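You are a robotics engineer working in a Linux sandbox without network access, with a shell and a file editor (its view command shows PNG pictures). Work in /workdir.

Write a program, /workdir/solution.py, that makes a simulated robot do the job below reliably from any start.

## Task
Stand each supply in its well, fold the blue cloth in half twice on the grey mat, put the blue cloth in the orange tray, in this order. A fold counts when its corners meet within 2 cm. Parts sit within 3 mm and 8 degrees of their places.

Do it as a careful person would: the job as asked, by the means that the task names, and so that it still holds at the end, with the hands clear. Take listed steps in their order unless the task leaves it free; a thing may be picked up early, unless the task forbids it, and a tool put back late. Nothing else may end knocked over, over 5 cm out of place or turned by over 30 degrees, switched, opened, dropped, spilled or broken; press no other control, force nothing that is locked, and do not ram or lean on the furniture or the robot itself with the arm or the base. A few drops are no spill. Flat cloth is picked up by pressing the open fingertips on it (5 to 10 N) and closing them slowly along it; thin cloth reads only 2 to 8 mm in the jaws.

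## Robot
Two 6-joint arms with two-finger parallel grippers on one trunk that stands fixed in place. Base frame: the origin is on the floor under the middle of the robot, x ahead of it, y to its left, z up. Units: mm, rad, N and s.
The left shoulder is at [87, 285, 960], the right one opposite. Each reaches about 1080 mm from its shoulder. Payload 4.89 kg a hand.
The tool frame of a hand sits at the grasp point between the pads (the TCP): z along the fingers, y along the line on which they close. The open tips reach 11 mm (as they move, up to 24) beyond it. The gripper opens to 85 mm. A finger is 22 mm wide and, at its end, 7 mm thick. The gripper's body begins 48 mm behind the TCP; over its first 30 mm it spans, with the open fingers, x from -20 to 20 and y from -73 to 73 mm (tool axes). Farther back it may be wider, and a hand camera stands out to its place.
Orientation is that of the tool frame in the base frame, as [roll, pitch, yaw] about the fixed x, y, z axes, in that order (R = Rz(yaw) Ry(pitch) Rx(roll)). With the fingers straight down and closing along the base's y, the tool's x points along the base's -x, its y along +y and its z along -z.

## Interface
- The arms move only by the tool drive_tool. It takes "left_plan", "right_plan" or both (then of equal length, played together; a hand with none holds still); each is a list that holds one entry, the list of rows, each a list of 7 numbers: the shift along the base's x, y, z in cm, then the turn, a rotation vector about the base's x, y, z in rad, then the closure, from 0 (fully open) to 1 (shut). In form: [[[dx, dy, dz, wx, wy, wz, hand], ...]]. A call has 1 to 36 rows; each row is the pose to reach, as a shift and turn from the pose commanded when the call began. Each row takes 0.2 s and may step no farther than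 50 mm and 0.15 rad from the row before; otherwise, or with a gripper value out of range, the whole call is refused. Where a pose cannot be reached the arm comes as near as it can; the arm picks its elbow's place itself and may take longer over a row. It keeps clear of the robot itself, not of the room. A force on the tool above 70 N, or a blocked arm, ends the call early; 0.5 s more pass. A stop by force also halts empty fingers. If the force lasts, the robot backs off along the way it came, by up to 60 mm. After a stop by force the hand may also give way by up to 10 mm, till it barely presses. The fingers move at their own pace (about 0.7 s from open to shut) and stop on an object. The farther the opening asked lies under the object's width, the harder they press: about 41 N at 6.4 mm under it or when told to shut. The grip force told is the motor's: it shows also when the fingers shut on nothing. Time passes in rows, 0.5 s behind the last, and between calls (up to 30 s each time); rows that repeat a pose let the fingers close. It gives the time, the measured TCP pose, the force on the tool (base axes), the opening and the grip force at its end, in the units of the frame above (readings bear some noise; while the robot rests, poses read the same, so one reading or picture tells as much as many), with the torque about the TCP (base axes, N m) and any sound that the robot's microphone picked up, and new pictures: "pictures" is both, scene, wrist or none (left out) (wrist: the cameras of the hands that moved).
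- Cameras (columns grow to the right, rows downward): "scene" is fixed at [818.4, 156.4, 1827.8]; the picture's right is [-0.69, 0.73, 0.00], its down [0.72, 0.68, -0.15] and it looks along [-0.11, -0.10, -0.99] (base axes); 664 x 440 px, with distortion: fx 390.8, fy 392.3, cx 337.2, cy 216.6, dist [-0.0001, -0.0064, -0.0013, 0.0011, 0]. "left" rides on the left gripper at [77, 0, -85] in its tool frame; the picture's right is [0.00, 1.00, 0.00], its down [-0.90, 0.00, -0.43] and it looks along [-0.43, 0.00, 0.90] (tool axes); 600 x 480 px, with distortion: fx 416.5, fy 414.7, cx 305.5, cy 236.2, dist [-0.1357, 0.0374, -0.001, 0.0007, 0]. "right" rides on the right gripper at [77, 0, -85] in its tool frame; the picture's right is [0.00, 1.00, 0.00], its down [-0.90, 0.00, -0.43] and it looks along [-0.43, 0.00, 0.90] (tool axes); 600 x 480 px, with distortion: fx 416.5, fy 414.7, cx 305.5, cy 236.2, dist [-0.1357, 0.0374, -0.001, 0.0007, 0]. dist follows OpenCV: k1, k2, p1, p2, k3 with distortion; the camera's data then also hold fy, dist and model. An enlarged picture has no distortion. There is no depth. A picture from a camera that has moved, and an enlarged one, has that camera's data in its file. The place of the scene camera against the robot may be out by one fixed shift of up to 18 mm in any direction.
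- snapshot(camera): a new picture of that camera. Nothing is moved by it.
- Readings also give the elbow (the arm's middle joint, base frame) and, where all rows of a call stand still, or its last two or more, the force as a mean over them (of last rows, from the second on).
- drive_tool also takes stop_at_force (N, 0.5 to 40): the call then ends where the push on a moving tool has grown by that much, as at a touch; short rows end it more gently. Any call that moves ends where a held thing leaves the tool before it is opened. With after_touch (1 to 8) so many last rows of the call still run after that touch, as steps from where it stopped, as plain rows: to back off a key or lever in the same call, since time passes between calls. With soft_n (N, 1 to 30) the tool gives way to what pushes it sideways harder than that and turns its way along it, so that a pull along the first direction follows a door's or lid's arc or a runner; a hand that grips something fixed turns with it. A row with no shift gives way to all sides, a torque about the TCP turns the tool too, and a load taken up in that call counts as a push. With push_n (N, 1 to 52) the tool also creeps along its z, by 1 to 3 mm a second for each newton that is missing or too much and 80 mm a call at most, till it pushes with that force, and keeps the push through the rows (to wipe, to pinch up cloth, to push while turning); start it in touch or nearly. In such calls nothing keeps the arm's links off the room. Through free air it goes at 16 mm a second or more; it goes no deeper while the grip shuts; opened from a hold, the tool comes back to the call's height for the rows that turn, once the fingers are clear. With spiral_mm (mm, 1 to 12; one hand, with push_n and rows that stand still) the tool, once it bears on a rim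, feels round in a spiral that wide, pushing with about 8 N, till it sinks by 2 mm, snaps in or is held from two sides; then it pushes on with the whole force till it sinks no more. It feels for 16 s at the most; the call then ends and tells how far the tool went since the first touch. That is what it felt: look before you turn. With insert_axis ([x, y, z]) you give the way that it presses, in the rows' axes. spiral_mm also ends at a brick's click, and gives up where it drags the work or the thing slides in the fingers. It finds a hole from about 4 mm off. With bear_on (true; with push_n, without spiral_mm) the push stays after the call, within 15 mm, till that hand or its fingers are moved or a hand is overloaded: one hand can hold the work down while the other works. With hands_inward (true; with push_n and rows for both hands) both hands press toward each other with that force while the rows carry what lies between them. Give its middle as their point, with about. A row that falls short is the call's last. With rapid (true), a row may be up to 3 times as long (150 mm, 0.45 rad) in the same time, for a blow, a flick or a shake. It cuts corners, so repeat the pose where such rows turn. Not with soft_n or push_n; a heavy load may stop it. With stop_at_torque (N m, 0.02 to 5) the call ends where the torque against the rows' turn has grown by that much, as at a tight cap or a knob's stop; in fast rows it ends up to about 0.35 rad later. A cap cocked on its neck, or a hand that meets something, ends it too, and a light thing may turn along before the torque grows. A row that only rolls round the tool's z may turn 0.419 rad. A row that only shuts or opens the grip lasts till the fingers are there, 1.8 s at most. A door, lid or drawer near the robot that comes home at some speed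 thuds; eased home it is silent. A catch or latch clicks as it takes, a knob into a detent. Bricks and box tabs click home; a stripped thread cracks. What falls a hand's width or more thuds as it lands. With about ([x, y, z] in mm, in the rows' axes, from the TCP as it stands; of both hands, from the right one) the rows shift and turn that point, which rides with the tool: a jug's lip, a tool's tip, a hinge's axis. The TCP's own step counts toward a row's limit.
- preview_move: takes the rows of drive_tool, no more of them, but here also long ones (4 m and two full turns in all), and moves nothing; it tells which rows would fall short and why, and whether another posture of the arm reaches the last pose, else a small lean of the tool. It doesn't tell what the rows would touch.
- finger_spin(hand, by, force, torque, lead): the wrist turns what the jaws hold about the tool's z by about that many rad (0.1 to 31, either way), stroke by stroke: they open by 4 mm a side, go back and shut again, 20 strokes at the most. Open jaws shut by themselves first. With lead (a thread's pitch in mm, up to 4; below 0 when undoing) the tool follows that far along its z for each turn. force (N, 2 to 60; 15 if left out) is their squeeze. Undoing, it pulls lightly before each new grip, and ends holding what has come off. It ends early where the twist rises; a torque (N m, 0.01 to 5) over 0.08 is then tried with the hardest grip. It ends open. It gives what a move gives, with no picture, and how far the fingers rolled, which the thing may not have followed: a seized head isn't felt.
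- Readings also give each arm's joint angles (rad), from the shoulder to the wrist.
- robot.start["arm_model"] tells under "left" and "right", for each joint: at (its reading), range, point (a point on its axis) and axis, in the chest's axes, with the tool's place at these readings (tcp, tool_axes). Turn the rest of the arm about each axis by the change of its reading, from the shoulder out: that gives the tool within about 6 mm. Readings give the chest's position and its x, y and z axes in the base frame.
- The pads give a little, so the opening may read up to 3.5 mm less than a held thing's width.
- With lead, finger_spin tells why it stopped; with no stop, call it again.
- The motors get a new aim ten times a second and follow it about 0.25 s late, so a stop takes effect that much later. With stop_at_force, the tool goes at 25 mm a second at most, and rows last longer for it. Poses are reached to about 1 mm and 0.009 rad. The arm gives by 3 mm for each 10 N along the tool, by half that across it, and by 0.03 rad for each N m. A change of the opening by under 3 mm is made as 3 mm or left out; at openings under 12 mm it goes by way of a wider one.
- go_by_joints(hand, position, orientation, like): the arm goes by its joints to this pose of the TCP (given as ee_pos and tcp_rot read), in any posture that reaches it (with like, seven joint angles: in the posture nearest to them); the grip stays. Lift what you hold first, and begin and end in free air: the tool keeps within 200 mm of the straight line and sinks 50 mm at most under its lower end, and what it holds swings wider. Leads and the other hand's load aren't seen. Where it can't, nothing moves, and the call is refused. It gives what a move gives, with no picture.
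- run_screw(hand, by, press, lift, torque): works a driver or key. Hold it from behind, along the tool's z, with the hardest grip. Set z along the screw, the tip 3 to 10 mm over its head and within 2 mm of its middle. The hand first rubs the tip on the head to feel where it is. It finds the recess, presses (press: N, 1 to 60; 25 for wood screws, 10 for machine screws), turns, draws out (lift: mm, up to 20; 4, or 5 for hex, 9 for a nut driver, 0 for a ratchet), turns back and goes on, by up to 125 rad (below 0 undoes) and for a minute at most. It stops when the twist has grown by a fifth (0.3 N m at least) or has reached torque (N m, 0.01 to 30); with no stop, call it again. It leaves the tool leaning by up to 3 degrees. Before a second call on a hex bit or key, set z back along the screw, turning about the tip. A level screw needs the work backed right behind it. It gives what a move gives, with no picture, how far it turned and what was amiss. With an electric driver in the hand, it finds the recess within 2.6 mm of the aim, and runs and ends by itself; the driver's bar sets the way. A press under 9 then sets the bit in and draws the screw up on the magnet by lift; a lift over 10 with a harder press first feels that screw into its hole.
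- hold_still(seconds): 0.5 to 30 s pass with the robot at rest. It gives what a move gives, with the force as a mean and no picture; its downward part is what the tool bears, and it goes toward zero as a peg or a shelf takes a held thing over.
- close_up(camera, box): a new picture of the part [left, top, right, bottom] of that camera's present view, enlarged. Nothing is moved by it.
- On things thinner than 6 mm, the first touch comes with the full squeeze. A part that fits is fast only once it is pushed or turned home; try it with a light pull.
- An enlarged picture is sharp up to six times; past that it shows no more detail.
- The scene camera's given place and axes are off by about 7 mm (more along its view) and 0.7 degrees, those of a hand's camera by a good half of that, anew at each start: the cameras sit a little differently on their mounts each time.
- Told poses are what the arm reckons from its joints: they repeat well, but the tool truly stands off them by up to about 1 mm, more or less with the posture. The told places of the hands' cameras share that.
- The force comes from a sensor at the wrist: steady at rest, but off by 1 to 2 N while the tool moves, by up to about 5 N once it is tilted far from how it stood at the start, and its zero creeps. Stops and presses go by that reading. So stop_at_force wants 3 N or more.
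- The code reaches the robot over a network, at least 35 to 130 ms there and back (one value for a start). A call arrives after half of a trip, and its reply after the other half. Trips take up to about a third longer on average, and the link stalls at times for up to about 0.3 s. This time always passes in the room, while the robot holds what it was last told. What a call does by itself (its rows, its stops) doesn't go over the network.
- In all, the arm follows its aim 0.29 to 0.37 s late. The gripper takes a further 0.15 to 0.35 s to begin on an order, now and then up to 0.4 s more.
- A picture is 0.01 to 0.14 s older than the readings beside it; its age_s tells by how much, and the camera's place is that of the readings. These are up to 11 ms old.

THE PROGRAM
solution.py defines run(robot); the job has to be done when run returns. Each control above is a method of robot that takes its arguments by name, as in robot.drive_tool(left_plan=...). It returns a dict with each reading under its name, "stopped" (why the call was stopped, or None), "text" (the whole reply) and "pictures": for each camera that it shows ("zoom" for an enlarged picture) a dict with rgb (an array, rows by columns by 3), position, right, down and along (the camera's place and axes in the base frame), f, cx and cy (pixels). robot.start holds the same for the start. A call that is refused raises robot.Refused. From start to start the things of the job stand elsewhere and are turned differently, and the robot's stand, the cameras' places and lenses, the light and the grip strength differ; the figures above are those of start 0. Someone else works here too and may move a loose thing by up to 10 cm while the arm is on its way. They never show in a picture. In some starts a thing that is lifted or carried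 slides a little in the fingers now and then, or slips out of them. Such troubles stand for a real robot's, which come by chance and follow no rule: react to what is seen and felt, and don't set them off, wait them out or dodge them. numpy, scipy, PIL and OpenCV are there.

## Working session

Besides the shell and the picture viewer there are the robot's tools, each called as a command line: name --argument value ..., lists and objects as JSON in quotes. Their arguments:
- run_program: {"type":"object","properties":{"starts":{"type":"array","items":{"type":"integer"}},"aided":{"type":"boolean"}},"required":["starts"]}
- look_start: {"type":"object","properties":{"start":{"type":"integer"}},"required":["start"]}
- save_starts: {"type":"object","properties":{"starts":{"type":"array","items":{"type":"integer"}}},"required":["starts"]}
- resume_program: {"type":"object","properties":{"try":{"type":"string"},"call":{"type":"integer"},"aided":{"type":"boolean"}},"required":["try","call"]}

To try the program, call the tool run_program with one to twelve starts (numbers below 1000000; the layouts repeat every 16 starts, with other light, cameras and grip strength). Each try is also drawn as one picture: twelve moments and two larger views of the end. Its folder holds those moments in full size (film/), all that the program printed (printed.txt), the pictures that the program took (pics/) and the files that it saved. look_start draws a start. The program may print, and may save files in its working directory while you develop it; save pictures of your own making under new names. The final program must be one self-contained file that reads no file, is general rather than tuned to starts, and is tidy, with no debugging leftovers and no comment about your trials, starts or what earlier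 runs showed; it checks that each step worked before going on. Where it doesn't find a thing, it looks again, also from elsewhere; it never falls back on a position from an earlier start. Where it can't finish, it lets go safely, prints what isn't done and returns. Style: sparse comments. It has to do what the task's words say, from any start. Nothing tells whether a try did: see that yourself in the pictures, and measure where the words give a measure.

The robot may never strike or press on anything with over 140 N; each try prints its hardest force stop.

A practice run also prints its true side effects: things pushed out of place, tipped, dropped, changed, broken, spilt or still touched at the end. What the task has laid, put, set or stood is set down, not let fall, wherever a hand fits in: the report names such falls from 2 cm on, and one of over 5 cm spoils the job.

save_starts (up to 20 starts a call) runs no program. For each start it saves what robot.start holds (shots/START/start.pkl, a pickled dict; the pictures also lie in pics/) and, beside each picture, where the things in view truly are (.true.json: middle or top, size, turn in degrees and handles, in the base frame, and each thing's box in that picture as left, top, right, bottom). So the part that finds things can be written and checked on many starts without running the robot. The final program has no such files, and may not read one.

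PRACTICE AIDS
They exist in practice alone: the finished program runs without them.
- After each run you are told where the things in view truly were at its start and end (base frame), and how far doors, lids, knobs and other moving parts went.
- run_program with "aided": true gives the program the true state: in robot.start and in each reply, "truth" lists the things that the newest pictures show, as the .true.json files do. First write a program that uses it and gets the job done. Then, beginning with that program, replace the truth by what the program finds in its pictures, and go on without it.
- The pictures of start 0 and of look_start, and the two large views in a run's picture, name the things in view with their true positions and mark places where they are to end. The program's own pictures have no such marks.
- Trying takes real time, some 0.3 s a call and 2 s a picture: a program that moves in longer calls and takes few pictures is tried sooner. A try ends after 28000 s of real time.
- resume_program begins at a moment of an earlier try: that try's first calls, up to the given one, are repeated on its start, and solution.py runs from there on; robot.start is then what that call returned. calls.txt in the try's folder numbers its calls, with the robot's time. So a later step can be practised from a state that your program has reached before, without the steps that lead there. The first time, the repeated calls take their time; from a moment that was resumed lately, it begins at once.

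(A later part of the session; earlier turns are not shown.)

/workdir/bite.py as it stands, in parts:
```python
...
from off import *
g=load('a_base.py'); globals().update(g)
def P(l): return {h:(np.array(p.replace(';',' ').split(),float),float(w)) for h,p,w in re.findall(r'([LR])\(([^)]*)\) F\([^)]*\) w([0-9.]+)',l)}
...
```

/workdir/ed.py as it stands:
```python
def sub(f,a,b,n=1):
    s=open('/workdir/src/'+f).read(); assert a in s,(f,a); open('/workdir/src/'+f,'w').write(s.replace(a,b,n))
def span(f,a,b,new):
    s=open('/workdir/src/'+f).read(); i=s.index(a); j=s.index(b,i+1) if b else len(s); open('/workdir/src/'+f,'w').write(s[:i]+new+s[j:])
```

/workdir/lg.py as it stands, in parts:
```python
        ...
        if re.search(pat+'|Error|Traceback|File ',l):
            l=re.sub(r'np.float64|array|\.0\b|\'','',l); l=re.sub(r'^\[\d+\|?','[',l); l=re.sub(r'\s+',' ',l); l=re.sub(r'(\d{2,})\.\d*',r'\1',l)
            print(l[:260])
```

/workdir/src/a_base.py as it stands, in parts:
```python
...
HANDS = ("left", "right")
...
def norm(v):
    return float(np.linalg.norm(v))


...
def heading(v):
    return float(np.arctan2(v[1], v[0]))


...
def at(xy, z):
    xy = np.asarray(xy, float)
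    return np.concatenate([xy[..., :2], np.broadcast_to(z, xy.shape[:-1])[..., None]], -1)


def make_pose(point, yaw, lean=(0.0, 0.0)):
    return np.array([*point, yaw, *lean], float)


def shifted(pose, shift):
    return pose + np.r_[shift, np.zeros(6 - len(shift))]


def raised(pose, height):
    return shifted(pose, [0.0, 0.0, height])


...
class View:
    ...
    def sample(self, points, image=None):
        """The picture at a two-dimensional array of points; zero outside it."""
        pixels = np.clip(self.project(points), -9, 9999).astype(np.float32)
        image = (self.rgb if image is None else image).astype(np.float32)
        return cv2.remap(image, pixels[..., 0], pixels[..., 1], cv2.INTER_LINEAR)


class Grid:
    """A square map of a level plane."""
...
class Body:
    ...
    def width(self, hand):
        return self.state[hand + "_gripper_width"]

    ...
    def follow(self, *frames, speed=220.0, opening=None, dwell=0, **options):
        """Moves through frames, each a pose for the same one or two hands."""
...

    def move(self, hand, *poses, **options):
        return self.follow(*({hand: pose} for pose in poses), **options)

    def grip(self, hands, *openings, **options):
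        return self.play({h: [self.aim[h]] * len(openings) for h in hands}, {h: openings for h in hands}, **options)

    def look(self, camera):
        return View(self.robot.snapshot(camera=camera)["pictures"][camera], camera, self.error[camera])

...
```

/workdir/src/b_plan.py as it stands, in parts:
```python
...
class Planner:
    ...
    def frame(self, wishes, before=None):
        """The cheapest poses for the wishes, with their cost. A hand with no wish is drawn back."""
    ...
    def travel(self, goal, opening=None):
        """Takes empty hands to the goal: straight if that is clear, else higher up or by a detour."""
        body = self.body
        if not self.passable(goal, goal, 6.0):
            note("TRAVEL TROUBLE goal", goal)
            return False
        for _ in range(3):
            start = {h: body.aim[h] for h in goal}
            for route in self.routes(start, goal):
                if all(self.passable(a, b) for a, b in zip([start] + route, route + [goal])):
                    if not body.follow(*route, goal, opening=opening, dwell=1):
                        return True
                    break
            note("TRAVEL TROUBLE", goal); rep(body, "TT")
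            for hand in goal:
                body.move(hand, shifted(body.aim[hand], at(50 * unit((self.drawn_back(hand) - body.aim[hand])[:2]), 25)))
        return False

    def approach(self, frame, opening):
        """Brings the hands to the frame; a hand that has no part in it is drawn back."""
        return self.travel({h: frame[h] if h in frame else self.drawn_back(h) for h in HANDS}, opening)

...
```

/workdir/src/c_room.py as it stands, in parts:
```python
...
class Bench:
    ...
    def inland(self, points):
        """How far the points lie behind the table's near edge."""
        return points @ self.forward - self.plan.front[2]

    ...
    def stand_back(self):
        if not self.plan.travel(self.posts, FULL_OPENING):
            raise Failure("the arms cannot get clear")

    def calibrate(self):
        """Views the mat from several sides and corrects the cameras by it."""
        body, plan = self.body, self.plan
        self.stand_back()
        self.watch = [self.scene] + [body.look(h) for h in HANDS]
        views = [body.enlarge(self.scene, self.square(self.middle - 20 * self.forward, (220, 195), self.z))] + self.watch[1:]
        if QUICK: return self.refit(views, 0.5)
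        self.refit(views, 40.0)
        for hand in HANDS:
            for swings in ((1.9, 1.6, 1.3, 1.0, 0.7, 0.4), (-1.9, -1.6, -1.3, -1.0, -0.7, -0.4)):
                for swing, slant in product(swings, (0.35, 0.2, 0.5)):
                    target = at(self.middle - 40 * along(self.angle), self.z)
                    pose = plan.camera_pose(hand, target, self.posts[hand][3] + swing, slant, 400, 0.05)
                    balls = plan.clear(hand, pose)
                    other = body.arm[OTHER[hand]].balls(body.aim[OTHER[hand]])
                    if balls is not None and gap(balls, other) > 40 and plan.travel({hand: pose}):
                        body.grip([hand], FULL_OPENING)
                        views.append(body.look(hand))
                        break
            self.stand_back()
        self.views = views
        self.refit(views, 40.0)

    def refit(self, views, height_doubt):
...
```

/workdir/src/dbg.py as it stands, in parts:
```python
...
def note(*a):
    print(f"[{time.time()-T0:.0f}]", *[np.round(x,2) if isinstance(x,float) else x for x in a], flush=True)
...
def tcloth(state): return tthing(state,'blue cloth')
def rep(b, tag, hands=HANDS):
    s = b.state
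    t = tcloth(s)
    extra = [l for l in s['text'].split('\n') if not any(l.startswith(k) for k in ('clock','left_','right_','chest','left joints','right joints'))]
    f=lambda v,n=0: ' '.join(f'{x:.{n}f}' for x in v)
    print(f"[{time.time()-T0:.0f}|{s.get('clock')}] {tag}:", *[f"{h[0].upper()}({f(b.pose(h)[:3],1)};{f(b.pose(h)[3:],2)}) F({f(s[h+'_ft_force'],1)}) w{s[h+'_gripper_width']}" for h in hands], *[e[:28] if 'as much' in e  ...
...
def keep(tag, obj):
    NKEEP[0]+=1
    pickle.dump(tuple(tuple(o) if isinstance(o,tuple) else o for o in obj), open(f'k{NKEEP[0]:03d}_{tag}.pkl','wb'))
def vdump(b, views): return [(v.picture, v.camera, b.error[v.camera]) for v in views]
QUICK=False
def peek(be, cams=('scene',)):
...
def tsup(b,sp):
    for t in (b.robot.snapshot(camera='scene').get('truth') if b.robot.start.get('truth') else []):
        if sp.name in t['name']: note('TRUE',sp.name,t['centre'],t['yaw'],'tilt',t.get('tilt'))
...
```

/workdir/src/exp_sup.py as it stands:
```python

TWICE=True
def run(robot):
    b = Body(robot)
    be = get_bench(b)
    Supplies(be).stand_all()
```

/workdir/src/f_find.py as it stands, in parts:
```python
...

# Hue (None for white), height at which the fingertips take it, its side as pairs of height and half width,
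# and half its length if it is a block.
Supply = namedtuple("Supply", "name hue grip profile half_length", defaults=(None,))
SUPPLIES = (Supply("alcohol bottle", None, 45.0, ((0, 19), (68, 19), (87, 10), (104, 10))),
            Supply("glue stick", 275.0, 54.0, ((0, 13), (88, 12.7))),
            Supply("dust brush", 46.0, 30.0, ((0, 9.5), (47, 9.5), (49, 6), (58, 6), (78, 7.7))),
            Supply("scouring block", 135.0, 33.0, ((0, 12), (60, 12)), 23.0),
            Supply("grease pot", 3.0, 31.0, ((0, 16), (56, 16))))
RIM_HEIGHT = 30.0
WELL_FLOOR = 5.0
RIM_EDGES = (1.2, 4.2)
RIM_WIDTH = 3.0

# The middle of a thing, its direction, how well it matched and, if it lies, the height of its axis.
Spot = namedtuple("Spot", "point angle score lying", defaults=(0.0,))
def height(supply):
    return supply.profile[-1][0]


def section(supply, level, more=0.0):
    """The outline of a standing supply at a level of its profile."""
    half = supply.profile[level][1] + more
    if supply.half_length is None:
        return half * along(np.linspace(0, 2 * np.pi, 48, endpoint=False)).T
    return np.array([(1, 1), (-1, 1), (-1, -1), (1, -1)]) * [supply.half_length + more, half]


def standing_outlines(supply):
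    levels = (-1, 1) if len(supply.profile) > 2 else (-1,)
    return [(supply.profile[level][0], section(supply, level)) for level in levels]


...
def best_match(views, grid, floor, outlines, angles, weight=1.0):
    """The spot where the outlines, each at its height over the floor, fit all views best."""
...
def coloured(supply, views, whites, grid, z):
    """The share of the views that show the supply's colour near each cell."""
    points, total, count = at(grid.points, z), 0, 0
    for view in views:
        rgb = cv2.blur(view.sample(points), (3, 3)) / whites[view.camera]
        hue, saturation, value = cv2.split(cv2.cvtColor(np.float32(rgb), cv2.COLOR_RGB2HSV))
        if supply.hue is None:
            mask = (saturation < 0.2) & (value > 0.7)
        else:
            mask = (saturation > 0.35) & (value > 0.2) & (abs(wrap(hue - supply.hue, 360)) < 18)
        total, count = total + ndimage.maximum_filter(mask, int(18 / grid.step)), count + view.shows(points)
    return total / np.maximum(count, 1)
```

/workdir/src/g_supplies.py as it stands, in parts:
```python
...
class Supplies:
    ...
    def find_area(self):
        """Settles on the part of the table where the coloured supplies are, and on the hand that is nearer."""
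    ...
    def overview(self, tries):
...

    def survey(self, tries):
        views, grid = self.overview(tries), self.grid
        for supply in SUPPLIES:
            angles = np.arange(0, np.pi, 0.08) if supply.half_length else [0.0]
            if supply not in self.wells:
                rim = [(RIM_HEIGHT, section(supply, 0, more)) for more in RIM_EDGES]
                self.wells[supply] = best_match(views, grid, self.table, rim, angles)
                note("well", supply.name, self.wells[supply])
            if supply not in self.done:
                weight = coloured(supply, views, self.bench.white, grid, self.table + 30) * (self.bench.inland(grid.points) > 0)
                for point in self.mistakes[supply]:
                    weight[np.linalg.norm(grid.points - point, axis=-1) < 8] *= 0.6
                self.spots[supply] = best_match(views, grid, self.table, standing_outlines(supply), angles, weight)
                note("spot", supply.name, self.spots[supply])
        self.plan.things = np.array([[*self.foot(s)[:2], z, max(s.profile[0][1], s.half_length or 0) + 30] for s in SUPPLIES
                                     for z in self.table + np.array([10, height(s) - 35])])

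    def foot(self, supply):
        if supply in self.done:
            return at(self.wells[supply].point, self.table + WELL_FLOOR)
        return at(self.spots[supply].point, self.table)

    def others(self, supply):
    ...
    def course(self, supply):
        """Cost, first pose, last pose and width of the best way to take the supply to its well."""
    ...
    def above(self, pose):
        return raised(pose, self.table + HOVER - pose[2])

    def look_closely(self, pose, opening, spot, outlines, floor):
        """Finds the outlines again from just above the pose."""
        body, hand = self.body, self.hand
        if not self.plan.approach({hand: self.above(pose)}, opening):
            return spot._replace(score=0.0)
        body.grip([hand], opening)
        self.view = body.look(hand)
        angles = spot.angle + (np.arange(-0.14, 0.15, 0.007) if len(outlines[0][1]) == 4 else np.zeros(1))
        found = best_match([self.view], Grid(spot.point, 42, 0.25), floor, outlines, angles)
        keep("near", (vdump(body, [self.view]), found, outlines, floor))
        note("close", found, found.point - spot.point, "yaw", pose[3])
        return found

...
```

run_program --starts '[34,35,38,39,40,41,42,43,44,45,46,52]' --aided true

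```text
start 34: the program ran to its end; ended at 264 s after 173 calls; force stops 0; side effects: none; picture: runs/039_start34/film.png
truly, at the start (base frame, mm): glue stick middle [742.0, 267.0, 784.0], turned -133.0 degrees; small alcohol bottle middle [747.0, 171.0, 792.0], turned 13.0 degrees; grease pot middle [691.0, 213.0, 768.0], turned 10.0 degrees; dust brush middle [749.0, 341.0, 779.0], turned -82.0 degrees; scouring block middle [667.0, 461.0, 770.0], turned -125.0 degrees; blue cloth middle [765.0, -79.0, 760.0], its own corners [[751.0, 22.0, 743.0], [792.0, -55.0, 743.0], [854.0, -129.0, 743.0], [676.0, -105.0, 743.0]], 30% lying open; grey mat top [815.0, -50.0, 742.0], turned -90.0 degrees; care tray top [800.0, -370.0, 744.0], turned -90.0 degrees; orange tray middle [800.0, -370.0, 751.0], turned -90.0 degrees
truly, at the end (base frame, mm): glue stick middle [859.0, 384.0, 792.0], turned -177.0 degrees; small alcohol bottle middle [859.0, 336.0, 800.0], turned 12.0 degrees; grease pot middle [859.0, 284.0, 776.0], turned -19.0 degrees; dust brush middle [859.0, 237.0, 787.0], turned -66.0 degrees; scouring block middle [858.0, 192.0, 778.0], turned -89.0 degrees; blue cloth middle [765.0, -79.0, 760.0], its own corners [[751.0, 22.0, 743.0], [792.0, -55.0, 743.0], [854.0, -129.0, 743.0], [676.0, -105.0, 743.0]], 30% lying open; grey mat top [815.0, -50.0, 742.0], turned -90.0 degrees; care tray top [800.0, -370.0, 744.0], turned -90.0 degrees; orange tray middle [800.0, -370.0, 751.0], turned -90.0 degrees

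start 35: the program ran to its end; ended at 244 s after 166 calls; force stops 0; side effects: none; picture: runs/039_start35/film.png
truly, at the start (base frame, mm): glue stick middle [828.0, 563.0, 784.0], turned 91.0 degrees; small alcohol bottle middle [681.0, 275.0, 792.0], turned -94.0 degrees; grease pot middle [685.0, 467.0, 768.0], turned -75.0 degrees; dust brush middle [654.0, 393.0, 779.0], turned -100.0 degrees; scouring block middle [707.0, 333.0, 770.0], turned 101.0 degrees; blue cloth middle [755.0, 26.0, 760.0], its own corners [[741.0, 140.0, 744.0], [780.0, 48.0, 743.0], [845.0, -38.0, 743.0], [661.0, 13.0, 743.0]], 30% lying open; grey mat top [815.0, 50.0, 742.0], turned -90.0 degrees; care tray top [800.0, -270.0, 744.0], turned -90.0 degrees; orange tray middle [800.0, -270.0, 751.0], turned -90.0 degrees
truly, at the end (base frame, mm): glue stick middle [860.0, 485.0, 792.0], turned 91.0 degrees; small alcohol bottle middle [859.0, 436.0, 800.0], turned -139.0 degrees; grease pot middle [859.0, 384.0, 776.0], turned -89.0 degrees; dust brush middle [859.0, 337.0, 787.0], turned -160.0 degrees; scouring block middle [858.0, 291.0, 778.0], turned 89.0 degrees; blue cloth middle [755.0, 26.0, 760.0], its own corners [[741.0, 140.0, 744.0], [780.0, 48.0, 743.0], [845.0, -38.0, 743.0], [661.0, 13.0, 743.0]], 30% lying open; grey mat top [815.0, 50.0, 742.0], turned -90.0 degrees; care tray top [800.0, -270.0, 744.0], turned -90.0 degrees

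start 38: the program ran to its end; ended at 196 s after 124 calls; force stops 0; side effects: none; picture: runs/039_start38/film.png
truly, at the start (base frame, mm): glue stick middle [797.0, 190.0, 784.0], turned -104.0 degrees; small alcohol bottle middle [690.0, 417.0, 792.0], turned -92.0 degrees; grease pot middle [694.0, 339.0, 768.0], turned -96.0 degrees; dust brush middle [646.0, 245.0, 779.0], turned -93.0 degrees; scouring block middle [785.0, 288.0, 770.0], turned -160.0 degrees; blue cloth middle [774.0, -30.0, 761.0], its own corners [[764.0, 78.0, 743.0], [785.0, -15.0, 743.0], [860.0, -85.0, 743.0], [682.0, -43.0, 743.0]], 30% lying open; grey mat top [815.0, -50.0, 742.0], turned -90.0 degrees; care tray top [800.0, -370.0, 744.0], turned -90.0 degrees
truly, at the end (base frame, mm): glue stick middle [859.0, 384.0, 792.0], turned -102.0 degrees; small alcohol bottle middle [859.0, 337.0, 800.0], turned -92.0 degrees; grease pot middle [754.0, 350.0, 768.0], turned -99.0 degrees; dust brush middle [859.0, 238.0, 787.0], turned -93.0 degrees; scouring block middle [785.0, 288.0, 770.0], turned -160.0 degrees; blue cloth middle [774.0, -30.0, 761.0], its own corners [[764.0, 78.0, 743.0], [785.0, -15.0, 743.0], [860.0, -85.0, 743.0], [682.0, -43.0, 743.0]], 30% lying open; grey mat top [815.0, -50.0, 742.0], turned -90.0 degrees; care tray top [800.0, -370.0, 744.0], turned -90.0 degrees; orange tray middle [800.0, -370.0, 751.0], turned -90.0 degrees

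start 39: the program ran to its end; ended at 207 s after 149 calls; force stops 0; side effects: none; picture: runs/039_start39/film.png
truly, at the start (base frame, mm): glue stick middle [852.0, 297.0, 784.0], turned 159.0 degrees; small alcohol bottle middle [743.0, 312.0, 792.0], turned 167.0 degrees; grease pot middle [729.0, 189.0, 768.0], turned 4.0 degrees; dust brush middle [691.0, 274.0, 779.0], turned -114.0 degrees; scouring block middle [757.0, 388.0, 770.0], turned 93.0 degrees; blue cloth middle [865.0, -101.0, 759.0], its own corners [[881.0, 14.0, 744.0], [892.0, -80.0, 743.0], [944.0, -158.0, 743.0], [764.0, -113.0, 743.0]], 32% lying open; grey mat top [865.0, -100.0, 742.0], turned -90.0 degrees; care tray top [850.0, -420.0, 744.0], turned -90.0 degrees
truly, at the end (base frame, mm): glue stick middle [909.0, 336.0, 792.0], turned 159.0 degrees; small alcohol bottle middle [909.0, 286.0, 800.0], turned 92.0 degrees; grease pot middle [910.0, 236.0, 776.0], turned 4.0 degrees; dust brush middle [691.0, 274.0, 779.0], turned -114.0 degrees; scouring block middle [909.0, 142.0, 778.0], turned 90.0 degrees; blue cloth middle [865.0, -101.0, 759.0], its own corners [[881.0, 14.0, 744.0], [892.0, -80.0, 743.0], [944.0, -158.0, 743.0], [764.0, -113.0, 743.0]], 32% lying open; grey mat top [865.0, -100.0, 742.0], turned -90.0 degrees; care tray top [850.0, -420.0, 744.0], turned -90.0 degrees

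start 40: the program ran to its end; ended at 210 s after 129 calls; force stops 0; side effects: none; picture: runs/039_start40/film.png
truly, at the start (base frame, mm): glue stick middle [632.0, 152.0, 784.0], turned -168.0 degrees; small alcohol bottle middle [697.0, 156.0, 792.0], turned -67.0 degrees; grease pot middle [731.0, 68.0, 768.0], turned 19.0 degrees; dust brush middle [758.0, 304.0, 779.0], turned -116.0 degrees; scouring block middle [786.0, 423.0, 770.0], turned -149.0 degrees; blue cloth middle [814.0, -185.0, 757.0], its own corners [[901.0, -93.0, 744.0], [842.0, -170.0, 743.0], [870.0, -285.0, 743.0], [705.0, -166.0, 743.0]], 36% lying open; grey mat top [815.0, -150.0, 742.0], turned -90.0 degrees; care tray top [800.0, -470.0, 744.0], turned -90.0 degrees; orange tray middle [800.0, -470.0, 751.0], turned -90.0 degrees
truly, at the end (base frame, mm): glue stick middle [780.0, 237.0, 784.0], turned 177.0 degrees; small alcohol bottle middle [860.0, 236.0, 800.0], turned -67.0 degrees; grease pot middle [859.0, 184.0, 776.0], turned -41.0 degrees; dust brush middle [859.0, 138.0, 787.0], turned -116.0 degrees; scouring block middle [786.0, 423.0, 770.0], turned -149.0 degrees; blue cloth middle [814.0, -185.0, 757.0], its own corners [[901.0, -93.0, 744.0], [842.0, -170.0, 743.0], [870.0, -285.0, 743.0], [705.0, -166.0, 743.0]], 36% lying open; grey mat top [815.0, -150.0, 742.0], turned -90.0 degrees; care tray top [800.0, -470.0, 744.0], turned -90.0 degrees; orange tray middle [800.0, -470.0, 751.0], turned -90.0 degrees

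start 41: the program ran to its end; ended at 293 s after 182 calls; force stops 0; side effects: none; picture: runs/039_start41/film.png
truly, at the start (base frame, mm): glue stick middle [741.0, 253.0, 784.0], turned -86.0 degrees; small alcohol bottle middle [781.0, 408.0, 792.0], turned -90.0 degrees; grease pot middle [768.0, 178.0, 768.0], turned -150.0 degrees; dust brush middle [743.0, 302.0, 779.0], turned -102.0 degrees; scouring block middle [701.0, 208.0, 770.0], turned 96.0 degrees; blue cloth middle [823.0, -65.0, 762.0], its own corners [[818.0, 45.0, 744.0], [847.0, -39.0, 743.0], [904.0, -114.0, 743.0], [732.0, -85.0, 743.0]], 30% lying open; care tray top [850.0, -370.0, 744.0], turned -90.0 degrees
truly, at the end (base frame, mm): glue stick middle [910.0, 384.0, 792.0], turned -70.0 degrees; small alcohol bottle middle [910.0, 336.0, 800.0], turned -90.0 degrees; grease pot middle [910.0, 284.0, 776.0], turned 151.0 degrees; dust brush middle [910.0, 237.0, 787.0], turned -42.0 degrees; scouring block middle [909.0, 191.0, 778.0], turned 90.0 degrees; blue cloth middle [823.0, -65.0, 762.0], its own corners [[818.0, 45.0, 744.0], [847.0, -39.0, 743.0], [904.0, -114.0, 743.0], [732.0, -85.0, 743.0]], 30% lying open; care tray top [850.0, -370.0, 744.0], turned -90.0 degrees

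start 42: the program ran to its end; ended at 249 s after 168 calls; force stops 0; side effects: none; picture: runs/039_start42/film.png
truly, at the start (base frame, mm): glue stick middle [764.0, 356.0, 784.0], turned 42.0 degrees; small alcohol bottle middle [638.0, 215.0, 792.0], turned 168.0 degrees; grease pot middle [759.0, 126.0, 768.0], turned -16.0 degrees; dust brush middle [695.0, 297.0, 779.0], turned -116.0 degrees; scouring block middle [721.0, 222.0, 770.0], turned -77.0 degrees; blue cloth middle [815.0, -89.0, 758.0], its own corners [[831.0, 24.0, 743.0], [843.0, -72.0, 743.0], [884.0, -160.0, 743.0], [717.0, -87.0, 743.0]], 33% lying open; grey mat top [815.0, -100.0, 742.0], turned -90.0 degrees; care tray top [800.0, -420.0, 744.0], turned -90.0 degrees; orange tray middle [800.0, -420.0, 751.0], turned -90.0 degrees
truly, at the end (base frame, mm): glue stick middle [860.0, 335.0, 792.0], turned 42.0 degrees; small alcohol bottle middle [859.0, 286.0, 800.0], turned 122.0 degrees; grease pot middle [860.0, 234.0, 776.0], turned -16.0 degrees; dust brush middle [859.0, 188.0, 787.0], turned 171.0 degrees; scouring block middle [860.0, 141.0, 778.0], turned -90.0 degrees; blue cloth middle [815.0, -89.0, 758.0], its own corners [[831.0, 24.0, 743.0], [843.0, -72.0, 743.0], [884.0, -160.0, 743.0], [717.0, -87.0, 743.0]], 33% lying open; grey mat top [815.0, -100.0, 742.0], turned -90.0 degrees; care tray top [800.0, -420.0, 744.0], turned -90.0 degrees; orange tray middle [800.0, -420.0, 751.0], turned -90.0 degrees

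start 43: the program ran to its end; ended at 274 s after 165 calls; force stops 0; side effects: none; picture: runs/039_start43/film.png
truly, at the start (base frame, mm): glue stick middle [798.0, 350.0, 784.0], turned 110.0 degrees; small alcohol bottle middle [763.0, 197.0, 792.0], turned 157.0 degrees; grease pot middle [651.0, 201.0, 768.0], turned 49.0 degrees; dust brush middle [636.0, 254.0, 779.0], turned -105.0 degrees; scouring block middle [670.0, 357.0, 770.0], turned 136.0 degrees; blue cloth middle [866.0, -179.0, 760.0], its own corners [[856.0, -70.0, 752.0], [832.0, -152.0, 743.0], [940.0, -272.0, 753.0], [782.0, -162.0, 743.0]], 34% lying open; grey mat top [815.0, -150.0, 742.0], turned -90.0 degrees; care tray top [800.0, -470.0, 744.0], turned -90.0 degrees; orange tray middle [800.0, -470.0, 751.0], turned -90.0 degrees
truly, at the end (base frame, mm): glue stick middle [859.0, 284.0, 792.0], turned 50.0 degrees; small alcohol bottle middle [860.0, 236.0, 800.0], turned 157.0 degrees; grease pot middle [859.0, 184.0, 776.0], turned 4.0 degrees; dust brush middle [632.0, 255.0, 779.0], turned -104.0 degrees; scouring block middle [860.0, 92.0, 778.0], turned 91.0 degrees; blue cloth middle [866.0, -179.0, 760.0], its own corners [[856.0, -70.0, 752.0], [832.0, -152.0, 743.0], [940.0, -272.0, 753.0], [782.0, -162.0, 743.0]], 34% lying open; grey mat top [815.0, -150.0, 742.0], turned -90.0 degrees; care tray top [800.0, -470.0, 744.0], turned -90.0 degrees; orange tray middle [800.0, -470.0, 751.0], turned -90.0 degrees

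start 44: the program ran to its end; ended at 261 s after 169 calls; force stops 0; side effects: none; picture: runs/039_start44/film.png
truly, at the start (base frame, mm): glue stick middle [800.0, 135.0, 784.0], turned 30.0 degrees; small alcohol bottle middle [643.0, 396.0, 792.0], turned 21.0 degrees; grease pot middle [646.0, 139.0, 768.0], turned 72.0 degrees; dust brush middle [682.0, 239.0, 779.0], turned -82.0 degrees; scouring block middle [676.0, 301.0, 770.0], turned 171.0 degrees; blue cloth middle [771.0, -165.0, 759.0], its own corners [[789.0, -45.0, 744.0], [797.0, -149.0, 743.0], [852.0, -239.0, 743.0], [670.0, -167.0, 743.0]], 34% lying open; grey mat top [815.0, -150.0, 742.0], turned -90.0 degrees; care tray top [800.0, -470.0, 744.0], turned -90.0 degrees; orange tray middle [800.0, -470.0, 751.0], turned -90.0 degrees
truly, at the end (base frame, mm): glue stick middle [860.0, 284.0, 792.0], turned 30.0 degrees; small alcohol bottle middle [859.0, 238.0, 800.0], turned 96.0 degrees; grease pot middle [859.0, 184.0, 776.0], turned 73.0 degrees; dust brush middle [859.0, 137.0, 787.0], turned -82.0 degrees; scouring block middle [859.0, 91.0, 778.0], turned 90.0 degrees; blue cloth middle [771.0, -165.0, 759.0], its own corners [[789.0, -45.0, 744.0], [797.0, -149.0, 743.0], [852.0, -239.0, 743.0], [670.0, -167.0, 743.0]], 34% lying open; grey mat top [815.0, -150.0, 742.0], turned -90.0 degrees; care tray top [800.0, -470.0, 744.0], turned -90.0 degrees; orange tray middle [800.0, -470.0, 751.0], turned -90.0 degrees

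start 45: the program ran to its end; ended at 218 s after 141 calls; force stops 0; side effects: none; picture: runs/039_start45/film.png
truly, at the start (base frame, mm): glue stick middle [658.0, 247.0, 784.0], turned 48.0 degrees; small alcohol bottle middle [732.0, 240.0, 792.0], turned -35.0 degrees; grease pot middle [691.0, 316.0, 768.0], turned 31.0 degrees; dust brush middle [778.0, 444.0, 779.0], turned -91.0 degrees; scouring block middle [663.0, 375.0, 770.0], turned 71.0 degrees; blue cloth middle [823.0, -48.0, 759.0], its own corners [[791.0, 59.0, 744.0], [824.0, -27.0, 743.0], [923.0, -108.0, 743.0], [728.0, -76.0, 743.0]], 33% lying open; grey mat top [815.0, 0.0, 742.0], turned -90.0 degrees; care tray top [800.0, -320.0, 744.0], turned -90.0 degrees
truly, at the end (base frame, mm): glue stick middle [860.0, 434.0, 792.0], turned 3.0 degrees; small alcohol bottle middle [860.0, 387.0, 800.0], turned -35.0 degrees; grease pot middle [860.0, 334.0, 776.0], turned 29.0 degrees; dust brush middle [859.0, 287.0, 787.0], turned -90.0 degrees; scouring block middle [860.0, 242.0, 778.0], turned 90.0 degrees; blue cloth middle [823.0, -48.0, 759.0], its own corners [[791.0, 59.0, 744.0], [824.0, -27.0, 743.0], [923.0, -108.0, 743.0], [728.0, -76.0, 743.0]], 33% lying open; grey mat top [815.0, 0.0, 742.0], turned -90.0 degrees; care tray top [800.0, -320.0, 744.0], turned -90.0 degrees

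start 46: the program ran to its end; ended at 226 s after 149 calls; force stops 0; side effects: none; picture: runs/039_start46/film.png
truly, at the start (base frame, mm): glue stick middle [708.0, 268.0, 784.0], turned 149.0 degrees; small alcohol bottle middle [743.0, 350.0, 792.0], turned 128.0 degrees; grease pot middle [633.0, 201.0, 768.0], turned 135.0 degrees; dust brush middle [754.0, 402.0, 779.0], turned -92.0 degrees; scouring block middle [638.0, 325.0, 770.0], turned -11.0 degrees; blue cloth middle [827.0, 24.0, 760.0], its own corners [[838.0, 137.0, 744.0], [839.0, 51.0, 743.0], [913.0, -40.0, 743.0], [756.0, -18.0, 743.0]], 33% lying open; grey mat top [815.0, 0.0, 742.0], turned -90.0 degrees; care tray top [800.0, -320.0, 744.0], turned -90.0 degrees
truly, at the end (base frame, mm): glue stick middle [860.0, 434.0, 792.0], turned 149.0 degrees; small alcohol bottle middle [860.0, 386.0, 800.0], turned 128.0 degrees; grease pot middle [860.0, 335.0, 776.0], turned 135.0 degrees; dust brush middle [754.0, 402.0, 779.0], turned -92.0 degrees; scouring block middle [860.0, 242.0, 778.0], turned -89.0 degrees; blue cloth middle [827.0, 24.0, 760.0], its own corners [[838.0, 137.0, 744.0], [839.0, 51.0, 743.0], [913.0, -40.0, 743.0], [756.0, -18.0, 743.0]], 33% lying open; grey mat top [815.0, 0.0, 742.0], turned -90.0 degrees; care tray top [800.0, -320.0, 744.0], turned -90.0 degrees

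start 52: the program ran to its end; ended at 202 s after 138 calls; force stops 0; side effects: none; picture: runs/039_start52/film.png
truly, at the start (base frame, mm): glue stick middle [947.0, -231.0, 784.0], turned -8.0 degrees; small alcohol bottle middle [741.0, -318.0, 792.0], turned -26.0 degrees; grease pot middle [693.0, -275.0, 768.0], turned 82.0 degrees; dust brush middle [826.0, -261.0, 779.0], turned -168.0 degrees; scouring block middle [874.0, -82.0, 770.0], turned -144.0 degrees; blue cloth middle [601.0, -594.0, 759.0], its own corners [[692.0, -513.0, 743.0], [635.0, -599.0, 743.0], [606.0, -702.0, 746.0], [533.0, -524.0, 743.0]], 33% lying open; grey mat top [576.0, -576.0, 742.0], turned -135.0 degrees; care tray top [339.0, -792.0, 744.0], turned -135.0 degrees; orange tray middle [339.0, -792.0, 751.0], turned -135.0 degrees
truly, at the end (base frame, mm): glue stick middle [915.0, -300.0, 792.0], turned 5.0 degrees; small alcohol bottle middle [882.0, -334.0, 800.0], turned -26.0 degrees; grease pot middle [845.0, -370.0, 776.0], turned 112.0 degrees; dust brush middle [812.0, -404.0, 787.0], turned -168.0 degrees; scouring block middle [779.0, -436.0, 778.0], turned -135.0 degrees; blue cloth middle [601.0, -594.0, 759.0], its own corners [[692.0, -513.0, 743.0], [635.0, -599.0, 743.0], [606.0, -702.0, 746.0], [533.0, -524.0, 743.0]], 33% lying open; grey mat top [576.0, -576.0, 742.0], turned -135.0 degrees; care tray top [339.0, -792.0, 744.0], turned -135.0 degrees
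```

```bash
cd /workdir && for s in 38 40; do echo == $s; grep -v "spot \|well " runs/039_start$s/log.txt | sed "s/('[0-9 |-]*', [0-9.]*, [0-9.]*)//; s/Spot(point=array//; s/np.float64//g" | cut -c1-150 | tail -32; done; grep -h "table edge" runs/039_start*/log.txt | awk '{printf "%s ", $4}'; echo; grep -h "\] mat" runs/039_start*/log.txt | awk 'NR%2==0{printf "%s ", $5}'
```

```text
== 38
[143] COURSE alcohol bottle ((2.0400151842646865), array([690.346, 417.631, 783.95 ,  -0.   ,   0.   ,   0.   ]), array([861.862, 336.597, 783.95 ,   
[151] close ([859.862, 337.347]), angle=(0.0), score=0.6574509143829346, lying=0.0) [-2.    0.75] yaw 0.0
[154] close ([690.346, 417.131]), angle=(0.0), score=0.6184545755386353, lying=0.0) [ 0.  -0.5] yaw -0.0
[160|113.8] gripped: L(690.3 417.1 783.6;-0.00 -0.00 0.00) F(-0.3 -0.1 0.6) w37.7 
[161] TRUE alcohol bottle [690.0, 417.0, 792.0] -92.0 tilt 0
[166|117.5] carried: L(859.5 337.4 831.4;-0.00 0.00 -0.00) F(-0.1 -1.0 -1.0) w37.7 
[168] TRUE alcohol bottle [860.0, 338.0, 839.0] -92.0 tilt 0
[172|120.4] lower: L(859.6 337.3 791.6;-0.00 0.00 -0.00) F(0.6 -1.4 0.3) w37.7 stopped in row 10 (left hand 
[179] TRUE alcohol bottle [860.0, 337.0, 800.0] -92.0 tilt 0
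[184] close ([831.362, 368.347]), angle=(0.0), score=0.658108115196228, lying=0.0) [-28.5  31. ] yaw 0.0
[184] FAILED alcohol bottle
[193] COURSE alcohol bottle ((2.0526912353286195), array([864.85 , 334.579, 783.95 ,  -0.   ,   0.   ,   0.   ]), array([859.862, 337.347, 783.95 ,  -
[200] close ([860.362, 337.597]), angle=(0.0), score=0.3500032126903534, lying=0.0) [0.5  0.25] yaw -0.0
[203] close ([834.35 , 366.329]), angle=(0.0), score=0.5962585210800171, lying=0.0) [-30.5   31.75] yaw -0.0
[203] FAILED alcohol bottle
[212] COURSE glue stick ((3.098976101399292), array([796.978, 189.985, 792.95 ,  -0.262,   0.   ,  -0.   ]), array([862.151, 384.596, 792.95 ,  -0.262
[220] close ([860.151, 385.096]), angle=(0.0), score=0.6923626661300659, lying=0.0) [-2.   0.5] yaw -0.26
[225] close ([796.978, 190.235]), angle=(0.0), score=0.7279301881790161, lying=0.0) [0.   0.25] yaw -0.26
[232|155.8] gripped: L(797.0 190.1 792.8;-0.26 -0.00 0.00) F(0.0 -1.0 0.8) w26.1 
[233] TRUE glue stick [797.0, 190.0, 784.0] -104.0 tilt 0
[241|161.4] carried: L(860.2 385.4 893.0;-0.26 -0.00 0.00) F(0.0 -1.1 0.0) w26.1 
[243] TRUE glue stick [860.0, 386.0, 884.0] -104.0 tilt 0
[248|165.9] lower: L(860.0 385.1 807.7;-0.26 -0.00 0.00) F(-0.4 -0.7 1.2) w26.1 stopped in row 20 (left hand 
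[253] TRUE glue stick [859.0, 384.0, 792.0] -102.0 tilt 0
[256] close ([860.901, 383.846]), angle=(0.0), score=0.7836564183235168, lying=0.0) [ 0.75 -1.25] yaw -0.26
[256] DONE glue stick
[265] COURSE grease pot ((3.414565528084923), array([693.883, 340.608, 769.95 ,   0.   ,   0.   ,   0.   ]), array([861.543, 283.598, 769.95 ,   1.047
[274] close ([859.293, 285.598]), angle=(0.0), score=0.6363554000854492, lying=0.0) [-2.25  2.  ] yaw 1.05
[278] close ([693.383, 339.608]), angle=(0.0), score=0.6917076110839844, lying=0.0) [-0.5 -1. ] yaw 0.0
[285|191.6] gripped: L(693.5 340.1 769.6;-0.00 0.00 0.00) F(-0.2 -0.4 0.3) w0.0 
[286] TRUE grease pot [754.0, 350.0, 768.0] -99.0 tilt 0
[290] FAILED grease pot
== 40
[192|123.3] spiral: L(860.6 137.9 778.1;-0.28 0.05 -0.01) F(6.2 -2.1 6.9) w18.8 the left tool went since the first touch: [-2.3, 1.5, -0.3] 
[194] TRUE dust brush [858.0, 138.0, 787.0] -116.0 tilt 0
[200] TRUE dust brush [859.0, 138.0, 787.0] -116.0 tilt 0
[204] close ([850.742, 139.908]), angle=(0.0), score=0.4196335971355438, lying=0.0) [-11.5   3.5] yaw -0.26
[204] FAILED dust brush
[213] COURSE dust brush ((2.0463328352625214), array([863.742, 134.656, 770.314,  -0.262,   0.   ,  -0.   ]), array([862.242, 136.408, 770.314,  -0.26
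[219] close ([862.242, 136.408]), angle=(0.0), score=0.38445207476615906, lying=0.0) [0. 0.] yaw -0.26
[222] close ([852.492, 139.656]), angle=(0.0), score=0.4058225154876709, lying=0.0) [-11.25   5.  ] yaw -0.26
[222] FAILED dust brush
[231] COURSE grease pot ((2.371390534031482), array([732.687,  66.762, 771.314,  -0.524,   0.   ,  -0.   ]), array([860.78 , 182.658, 771.314,  -1.571
[238] close ([858.78 , 182.908]), angle=(0.0), score=0.6133875846862793, lying=0.0) [-2.    0.25] yaw -1.57
[243] close ([731.937,  67.262]), angle=(0.0), score=0.7001079320907593, lying=0.0) [-0.75  0.5 ] yaw -0.52
[248|162.5] gripped: L(728.2 68.8 766.6;-0.53 -0.01 0.01) F(0.3 0.2 0.2) w31.6 
[250] TRUE grease pot [730.0, 67.0, 768.0] 19.0 tilt 0
[255|166.6] carried: L(855.7 184.6 814.1;-1.57 -0.00 0.01) F(-0.6 0.4 -0.4) w31.6 
[256] TRUE grease pot [855.0, 182.0, 816.0] -41.0 tilt 0
[258|168.5] lower: L(855.6 184.4 798.6;-1.57 -0.00 0.01) F(0.1 0.4 1.0) w31.6 stopped in row 6 (left hand) 
[268|174.4] spiral: L(858.8 187.1 774.5;-1.57 0.01 0.02) F(-0.4 0.4 0.6) w31.6 the left tool went since the first touch: [2.7, 2.3, -23.7] stopped in 
[269] TRUE grease pot [859.0, 184.0, 776.0] -41.0 tilt 1
[274] TRUE grease pot [859.0, 184.0, 776.0] -41.0 tilt 0
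[278] close ([858.28 , 181.658]), angle=(0.0), score=0.6929398775100708, lying=0.0) [-0.5  -1.25] yaw -1.57
[278] DONE grease pot
[288] COURSE glue stick ((2.421780836532099), array([633.755, 150.842, 794.314,  -0.785,   0.   ,  -0.   ]), array([860.861, 282.658, 794.314,  -1.309
[295] close ([859.611, 282.408]), angle=(0.0), score=0.6426162719726562, lying=0.0) [-1.25 -0.25] yaw -1.31
[299] close ([633.005, 150.842]), angle=(0.0), score=0.7012109756469727, lying=0.0) [-0.75  0.  ] yaw -0.79
[305|200.8] gripped: L(633.5 150.7 793.9;-0.78 0.00 -0.00) F(-0.1 0.6 0.2) w25.6 
[307] TRUE glue stick [632.0, 152.0, 784.0] -168.0 tilt 0
[311|204.8] carried: L(822.6 260.4 842.2;-1.22 -0.01 -0.00) F(-0.7 -0.1 0.1) w0.0 stopped in row 16 (left hand): the held thing left the tool; the com
[312] TRUE glue stick [780.0, 237.0, 784.0] 177.0 tilt 0
[317] TRUE glue stick [780.0, 237.0, 784.0] 177.0 tilt 0
[320] close ([853.861, 307.408]), angle=(0.0), score=0.46647053956985474, lying=0.0) [-5.75 25.  ] yaw -1.31
[320] FAILED glue stick
215.0 214.5 215.0 215.0 214.5 215.5 217.5 218.5 215.0 215.0 215.0 218.0 215.0 213.0 215.0 214.5 214.5 215.0 215.0 214.5 215.0 215.0 215.0 214.5 
743.55 740.42 740.95 741.156 -150.304 736.448 -100.286 -148.833 -150.563 735.876 739.535 -575.579 
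```

```bash
cd /workdir && python3 - <<'E' && ./build.sh a_base.py b_plan.py c_room.py d_see.py e_cloth.py f_find.py g_supplies.py dbg.py exp_sup.py logwrap.py
from ed import *
f='f_find.py'
span(f,'# Hue (None for white)','# The middle of a thing','''# Hue (None for white), height at which the fingertips take it, its side as pairs of height and half width,
# the levels of that profile that show as edges, and half its length if it is a block.
Supply = namedtuple("Supply", "name hue grip profile edges half_length", defaults=((-1,), None))
SUPPLIES = (Supply("alcohol bottle", None, 45.0, ((0, 19), (68, 19), (87, 10), (104, 10)), (-1, -1, 1)),
            Supply("glue stick", 275.0, 54.0, ((0, 13), (88, 12.7))),
            Supply("dust brush", 46.0, 30.0, ((0, 9.5), (47, 9.5), (49, 6), (58, 6), (78, 7.7)), (-1, 1, 0)),
            Supply("scouring block", 135.0, 33.0, ((0, 12), (60, 12)), half_length=23.0),
            Supply("grease pot", 3.0, 31.0, ((0, 16), (56, 16))))
RIM_HEIGHT = 30.0
WELL_FLOOR = 8.0
RIM_EDGES = (1.2, 4.2)

''')
sub(f,'''    levels = (-1, 1) if len(supply.profile) > 2 else (-1,)
    return [(supply.profile[level][0], section(supply, level)) for level in levels]
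''','''    return [(supply.profile[level][0], section(supply, level)) for level in supply.edges]


def rim_outlines(supply):
    return [(RIM_HEIGHT, section(supply, 0, more)) for more in RIM_EDGES]
''')
sub(f,'int(18 / grid.step)','int(8 / grid.step)')
f='g_supplies.py'
span(f,'    def survey(','    def foot(','''    def survey(self, tries):
        """Finds the wells, and each supply in its well or outside."""
        views, grid = self.overview(tries), self.grid
        turns = {supply: np.arange(0, np.pi, 0.08) if supply.half_length else [0.0] for supply in SUPPLIES}
        self.wells = self.wells or {s: best_match(views, grid, self.table, rim_outlines(s), turns[s]) for s in SUPPLIES}
        apart = {s: np.linalg.norm(grid.points - well.point, axis=-1) for s, well in self.wells.items()}
        free = (np.min(list(apart.values()), 0) > 35) & (self.bench.inland(grid.points) > 0)
        self.done = set()
        for supply in SUPPLIES:
            outlines = standing_outlines(supply)
            weight = coloured(supply, views, self.bench.white, grid, self.table + 0.6 * height(supply))
            for point in self.mistakes[supply]:
                weight[np.linalg.norm(grid.points - point, axis=-1) < 8] *= 0.6
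            inside = best_match(views, grid, self.table + WELL_FLOOR, outlines, [self.wells[supply].angle], weight * (apart[supply] < 5))
            self.spots[supply] = best_match(views, grid, self.table, outlines, turns[supply], weight * free)
            if inside.score > max(self.spots[supply].score, 0.15):
                self.done.add(supply)
            note("spot", supply.name, "in", inside.score, "out", self.spots[supply].score, self.spots[supply].point, "well", self.wells[supply].point, self.wells[supply].score)
        self.plan.things = np.array([[*self.foot(s)[:2], z, max(s.profile[0][1], s.half_length or 0) + 30] for s in SUPPLIES
                                     for z in self.table + np.array([10, height(s) - 35])])

''')
span(f,'    def look_closely(',None,'''    def look_closely(self, pose, opening, spot, outlines):
        """Finds the outlines again from just above the pose; None if they are not near the spot."""
        body, hand = self.body, self.hand
        if not self.plan.approach({hand: self.above(pose)}, opening):
            return None
        body.grip([hand], opening)
        view = body.look(hand)
        angles = spot.angle + (np.arange(-0.14, 0.15, 0.007) if len(outlines[0][1]) == 4 else np.zeros(1))
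        grid = Grid(spot.point, 42, 0.25)
        found = best_match([view], grid, self.table, outlines, angles, np.linalg.norm(grid.points - spot.point, axis=-1) < 12)
        keep("near", (vdump(body, [view]), found, outlines, self.table))
        note("close", found.point, found.angle, found.score, found.point - spot.point, "yaw", pose[3])
        return found if found.score > 0.25 and norm(found.point - spot.point) < 7 else None

    def lower(self, pose):
        """Lowers the hand toward the pose till it touches."""
        self.body.move(self.hand, raised(pose, -3), speed=25, stop_at_force=5)
        rep(self.body, "lower", [self.hand])

    def holding(self, width):
        return width - 6 < self.body.width(self.hand) < width + 3

    def let_go(self, width):
        body, hand = self.body, self.hand
        body.grip([hand], width + 5, width + 14)
        body.move(hand, self.above(body.aim[hand]), speed=120)

    def insert(self, seat, width):
        """Lowers the held supply into its well, feeling for it if need be; tells whether the hand may open."""
        body, hand = self.body, self.hand
        self.lower(seat)
        for search in ({}, {"spiral_mm": 6}, None):
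            if body.pose(hand)[2] < seat[2] + 10 or not self.holding(width):
                return True
            if search is not None:
                body.grip([hand], *[0] * 8, push_n=8, insert_axis=[0, 0, -1], **search)
                rep(body, "push " + str(search), [hand])
        return False

    def transfer(self, supply, start, end, width):
        """Takes the supply to its well, or back if it does not go in."""
        body, hand, opening = self.body, self.hand, width + 14
        well = self.look_closely(end, opening, self.wells[supply], rim_outlines(supply)) or self.wells[supply]
        spot = self.look_closely(start, opening, self.spots[supply], standing_outlines(supply))
        if spot is None:
            note("MISTAKE")
            return self.mistakes[supply].append(self.spots[supply].point)
        start, end = (shifted(pose, [*(new.point - old.point), 0, new.angle - old.angle]) for pose, new, old
                      in ((start, spot, self.spots[supply]), (end, well, self.wells[supply])))
        route = self.route(supply, start, end)[1]
        if route is None:
            return
        body.move(hand, raised(start, height(supply) - supply.grip + 12), speed=100)
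        if not body.move(hand, start, speed=25, stop_at_force=4):
            body.grip([hand], width + 6, width, width - 8, 0)
        rep(body, "gripped", [hand]); tsup(body, supply)
        if self.holding(width):
            stopped = body.move(hand, *route, speed=90, dwell=1)
            rep(body, "carried", [hand]); tsup(body, supply)
            if self.holding(width) and (stopped or not self.insert(raised(end, WELL_FLOOR), width)):
                note("BACK")
                body.move(hand, *route[0 if stopped else -1::-1], speed=90)
                self.lower(start)
        self.let_go(width)
        tsup(body, supply)

    def stand_all(self):
        self.find_area()
        for tries in range(len(SUPPLIES) + MAXS):
            self.survey(tries - len(self.done) - (tries > 0))
            courses = {supply: self.course(supply) for supply in SUPPLIES if supply not in self.done}
            if not courses:
                note("ALL DONE")
                return
            supply = min(courses, key=lambda s: courses[s][0] + 2 * len(self.mistakes[s]))
            note("COURSE", supply.name, courses[supply][0], *courses[supply][1:])
            if courses[supply][0] < np.inf:
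                self.transfer(supply, *courses[supply][1:])
''')
f='c_room.py'
sub(f,'''        self.refit(views, 40.0)
        for hand in HANDS:''','''        self.refit(views, 40.0)
        height_doubt = 0.5 if self.feel_height() else 40.0
        self.stand_back()
        for hand in HANDS:''')
sub(f,'''        self.views = views
        self.refit(views, 40.0)
''','''        self.refit(views, height_doubt)

    def feel_height(self):
        """Touches the mat where it is bare."""
        body, grid = self.body, Grid(self.middle, 170, 5.0, self.angle)
        colours = self.scene.sample(at(grid.points, self.z)) / self.white["scene"]
        room = grid.step * ndimage.distance_transform_edt(np.pad(abs(np.log(colours + 0.01)).max(-1) < 0.35, 1))[1:-1, 1:-1]
        merit = np.minimum(room, 50) - self.inland(grid.points) / 20
        point = at(grid.points[np.unravel_index(merit.argmax(), merit.shape)], self.z)
        hand = min(HANDS, key=lambda h: norm(point - body.arm[h].base))
        pose = make_pose(point, heading(point - body.arm[hand].base))
        if not self.plan.approach({hand: raised(pose, 130)}, 0):
            return False
        body.move(hand, raised(pose, 16), speed=120, dwell=1)
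        touched = body.move(hand, raised(pose, -16), speed=8, stop_at_force=4)
        rep(body, "felt", [hand])
        if touched:
            self.z = body.pose(hand)[2]
        body.move(hand, raised(pose, 130))
        return bool(touched)
''')
f='b_plan.py'
sub(f,'''                    if not body.follow(*route, goal, opening=opening, dwell=1):
                        return True
''','''                    if not (body.follow(*route, goal, opening=opening, dwell=2) or body.trim(goal)):
                        return True
''')
f='a_base.py'
sub(f,'''    def move(self, hand,''','''    def trim(self, frame):
        """Takes out what a touch has left between the commanded and the true poses of free, resting hands."""
        off = {h: frame[h] for h in frame if norm((self.pose(h) - frame[h]) * [1, 1, 1, 80, 80, 80]) > 1.5}
        if off: note("TRIM", *[self.pose(h) - frame[h] for h in off])
        self.aim.update({h: self.pose(h) for h in off})
        return off and self.follow(off, dwell=1)

    def move(self, hand,''')
f='dbg.py'
sub(f,'''    t = tcloth(s)
    extra''','''    t = None if NOCLOTH else tcloth(s)
    extra''')
sub(f,'QUICK=False','QUICK=False;NOCLOTH=False')
sub('exp_sup.py','TWICE=True','NOCLOTH=True')
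E
```

```text
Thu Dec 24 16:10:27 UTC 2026
```

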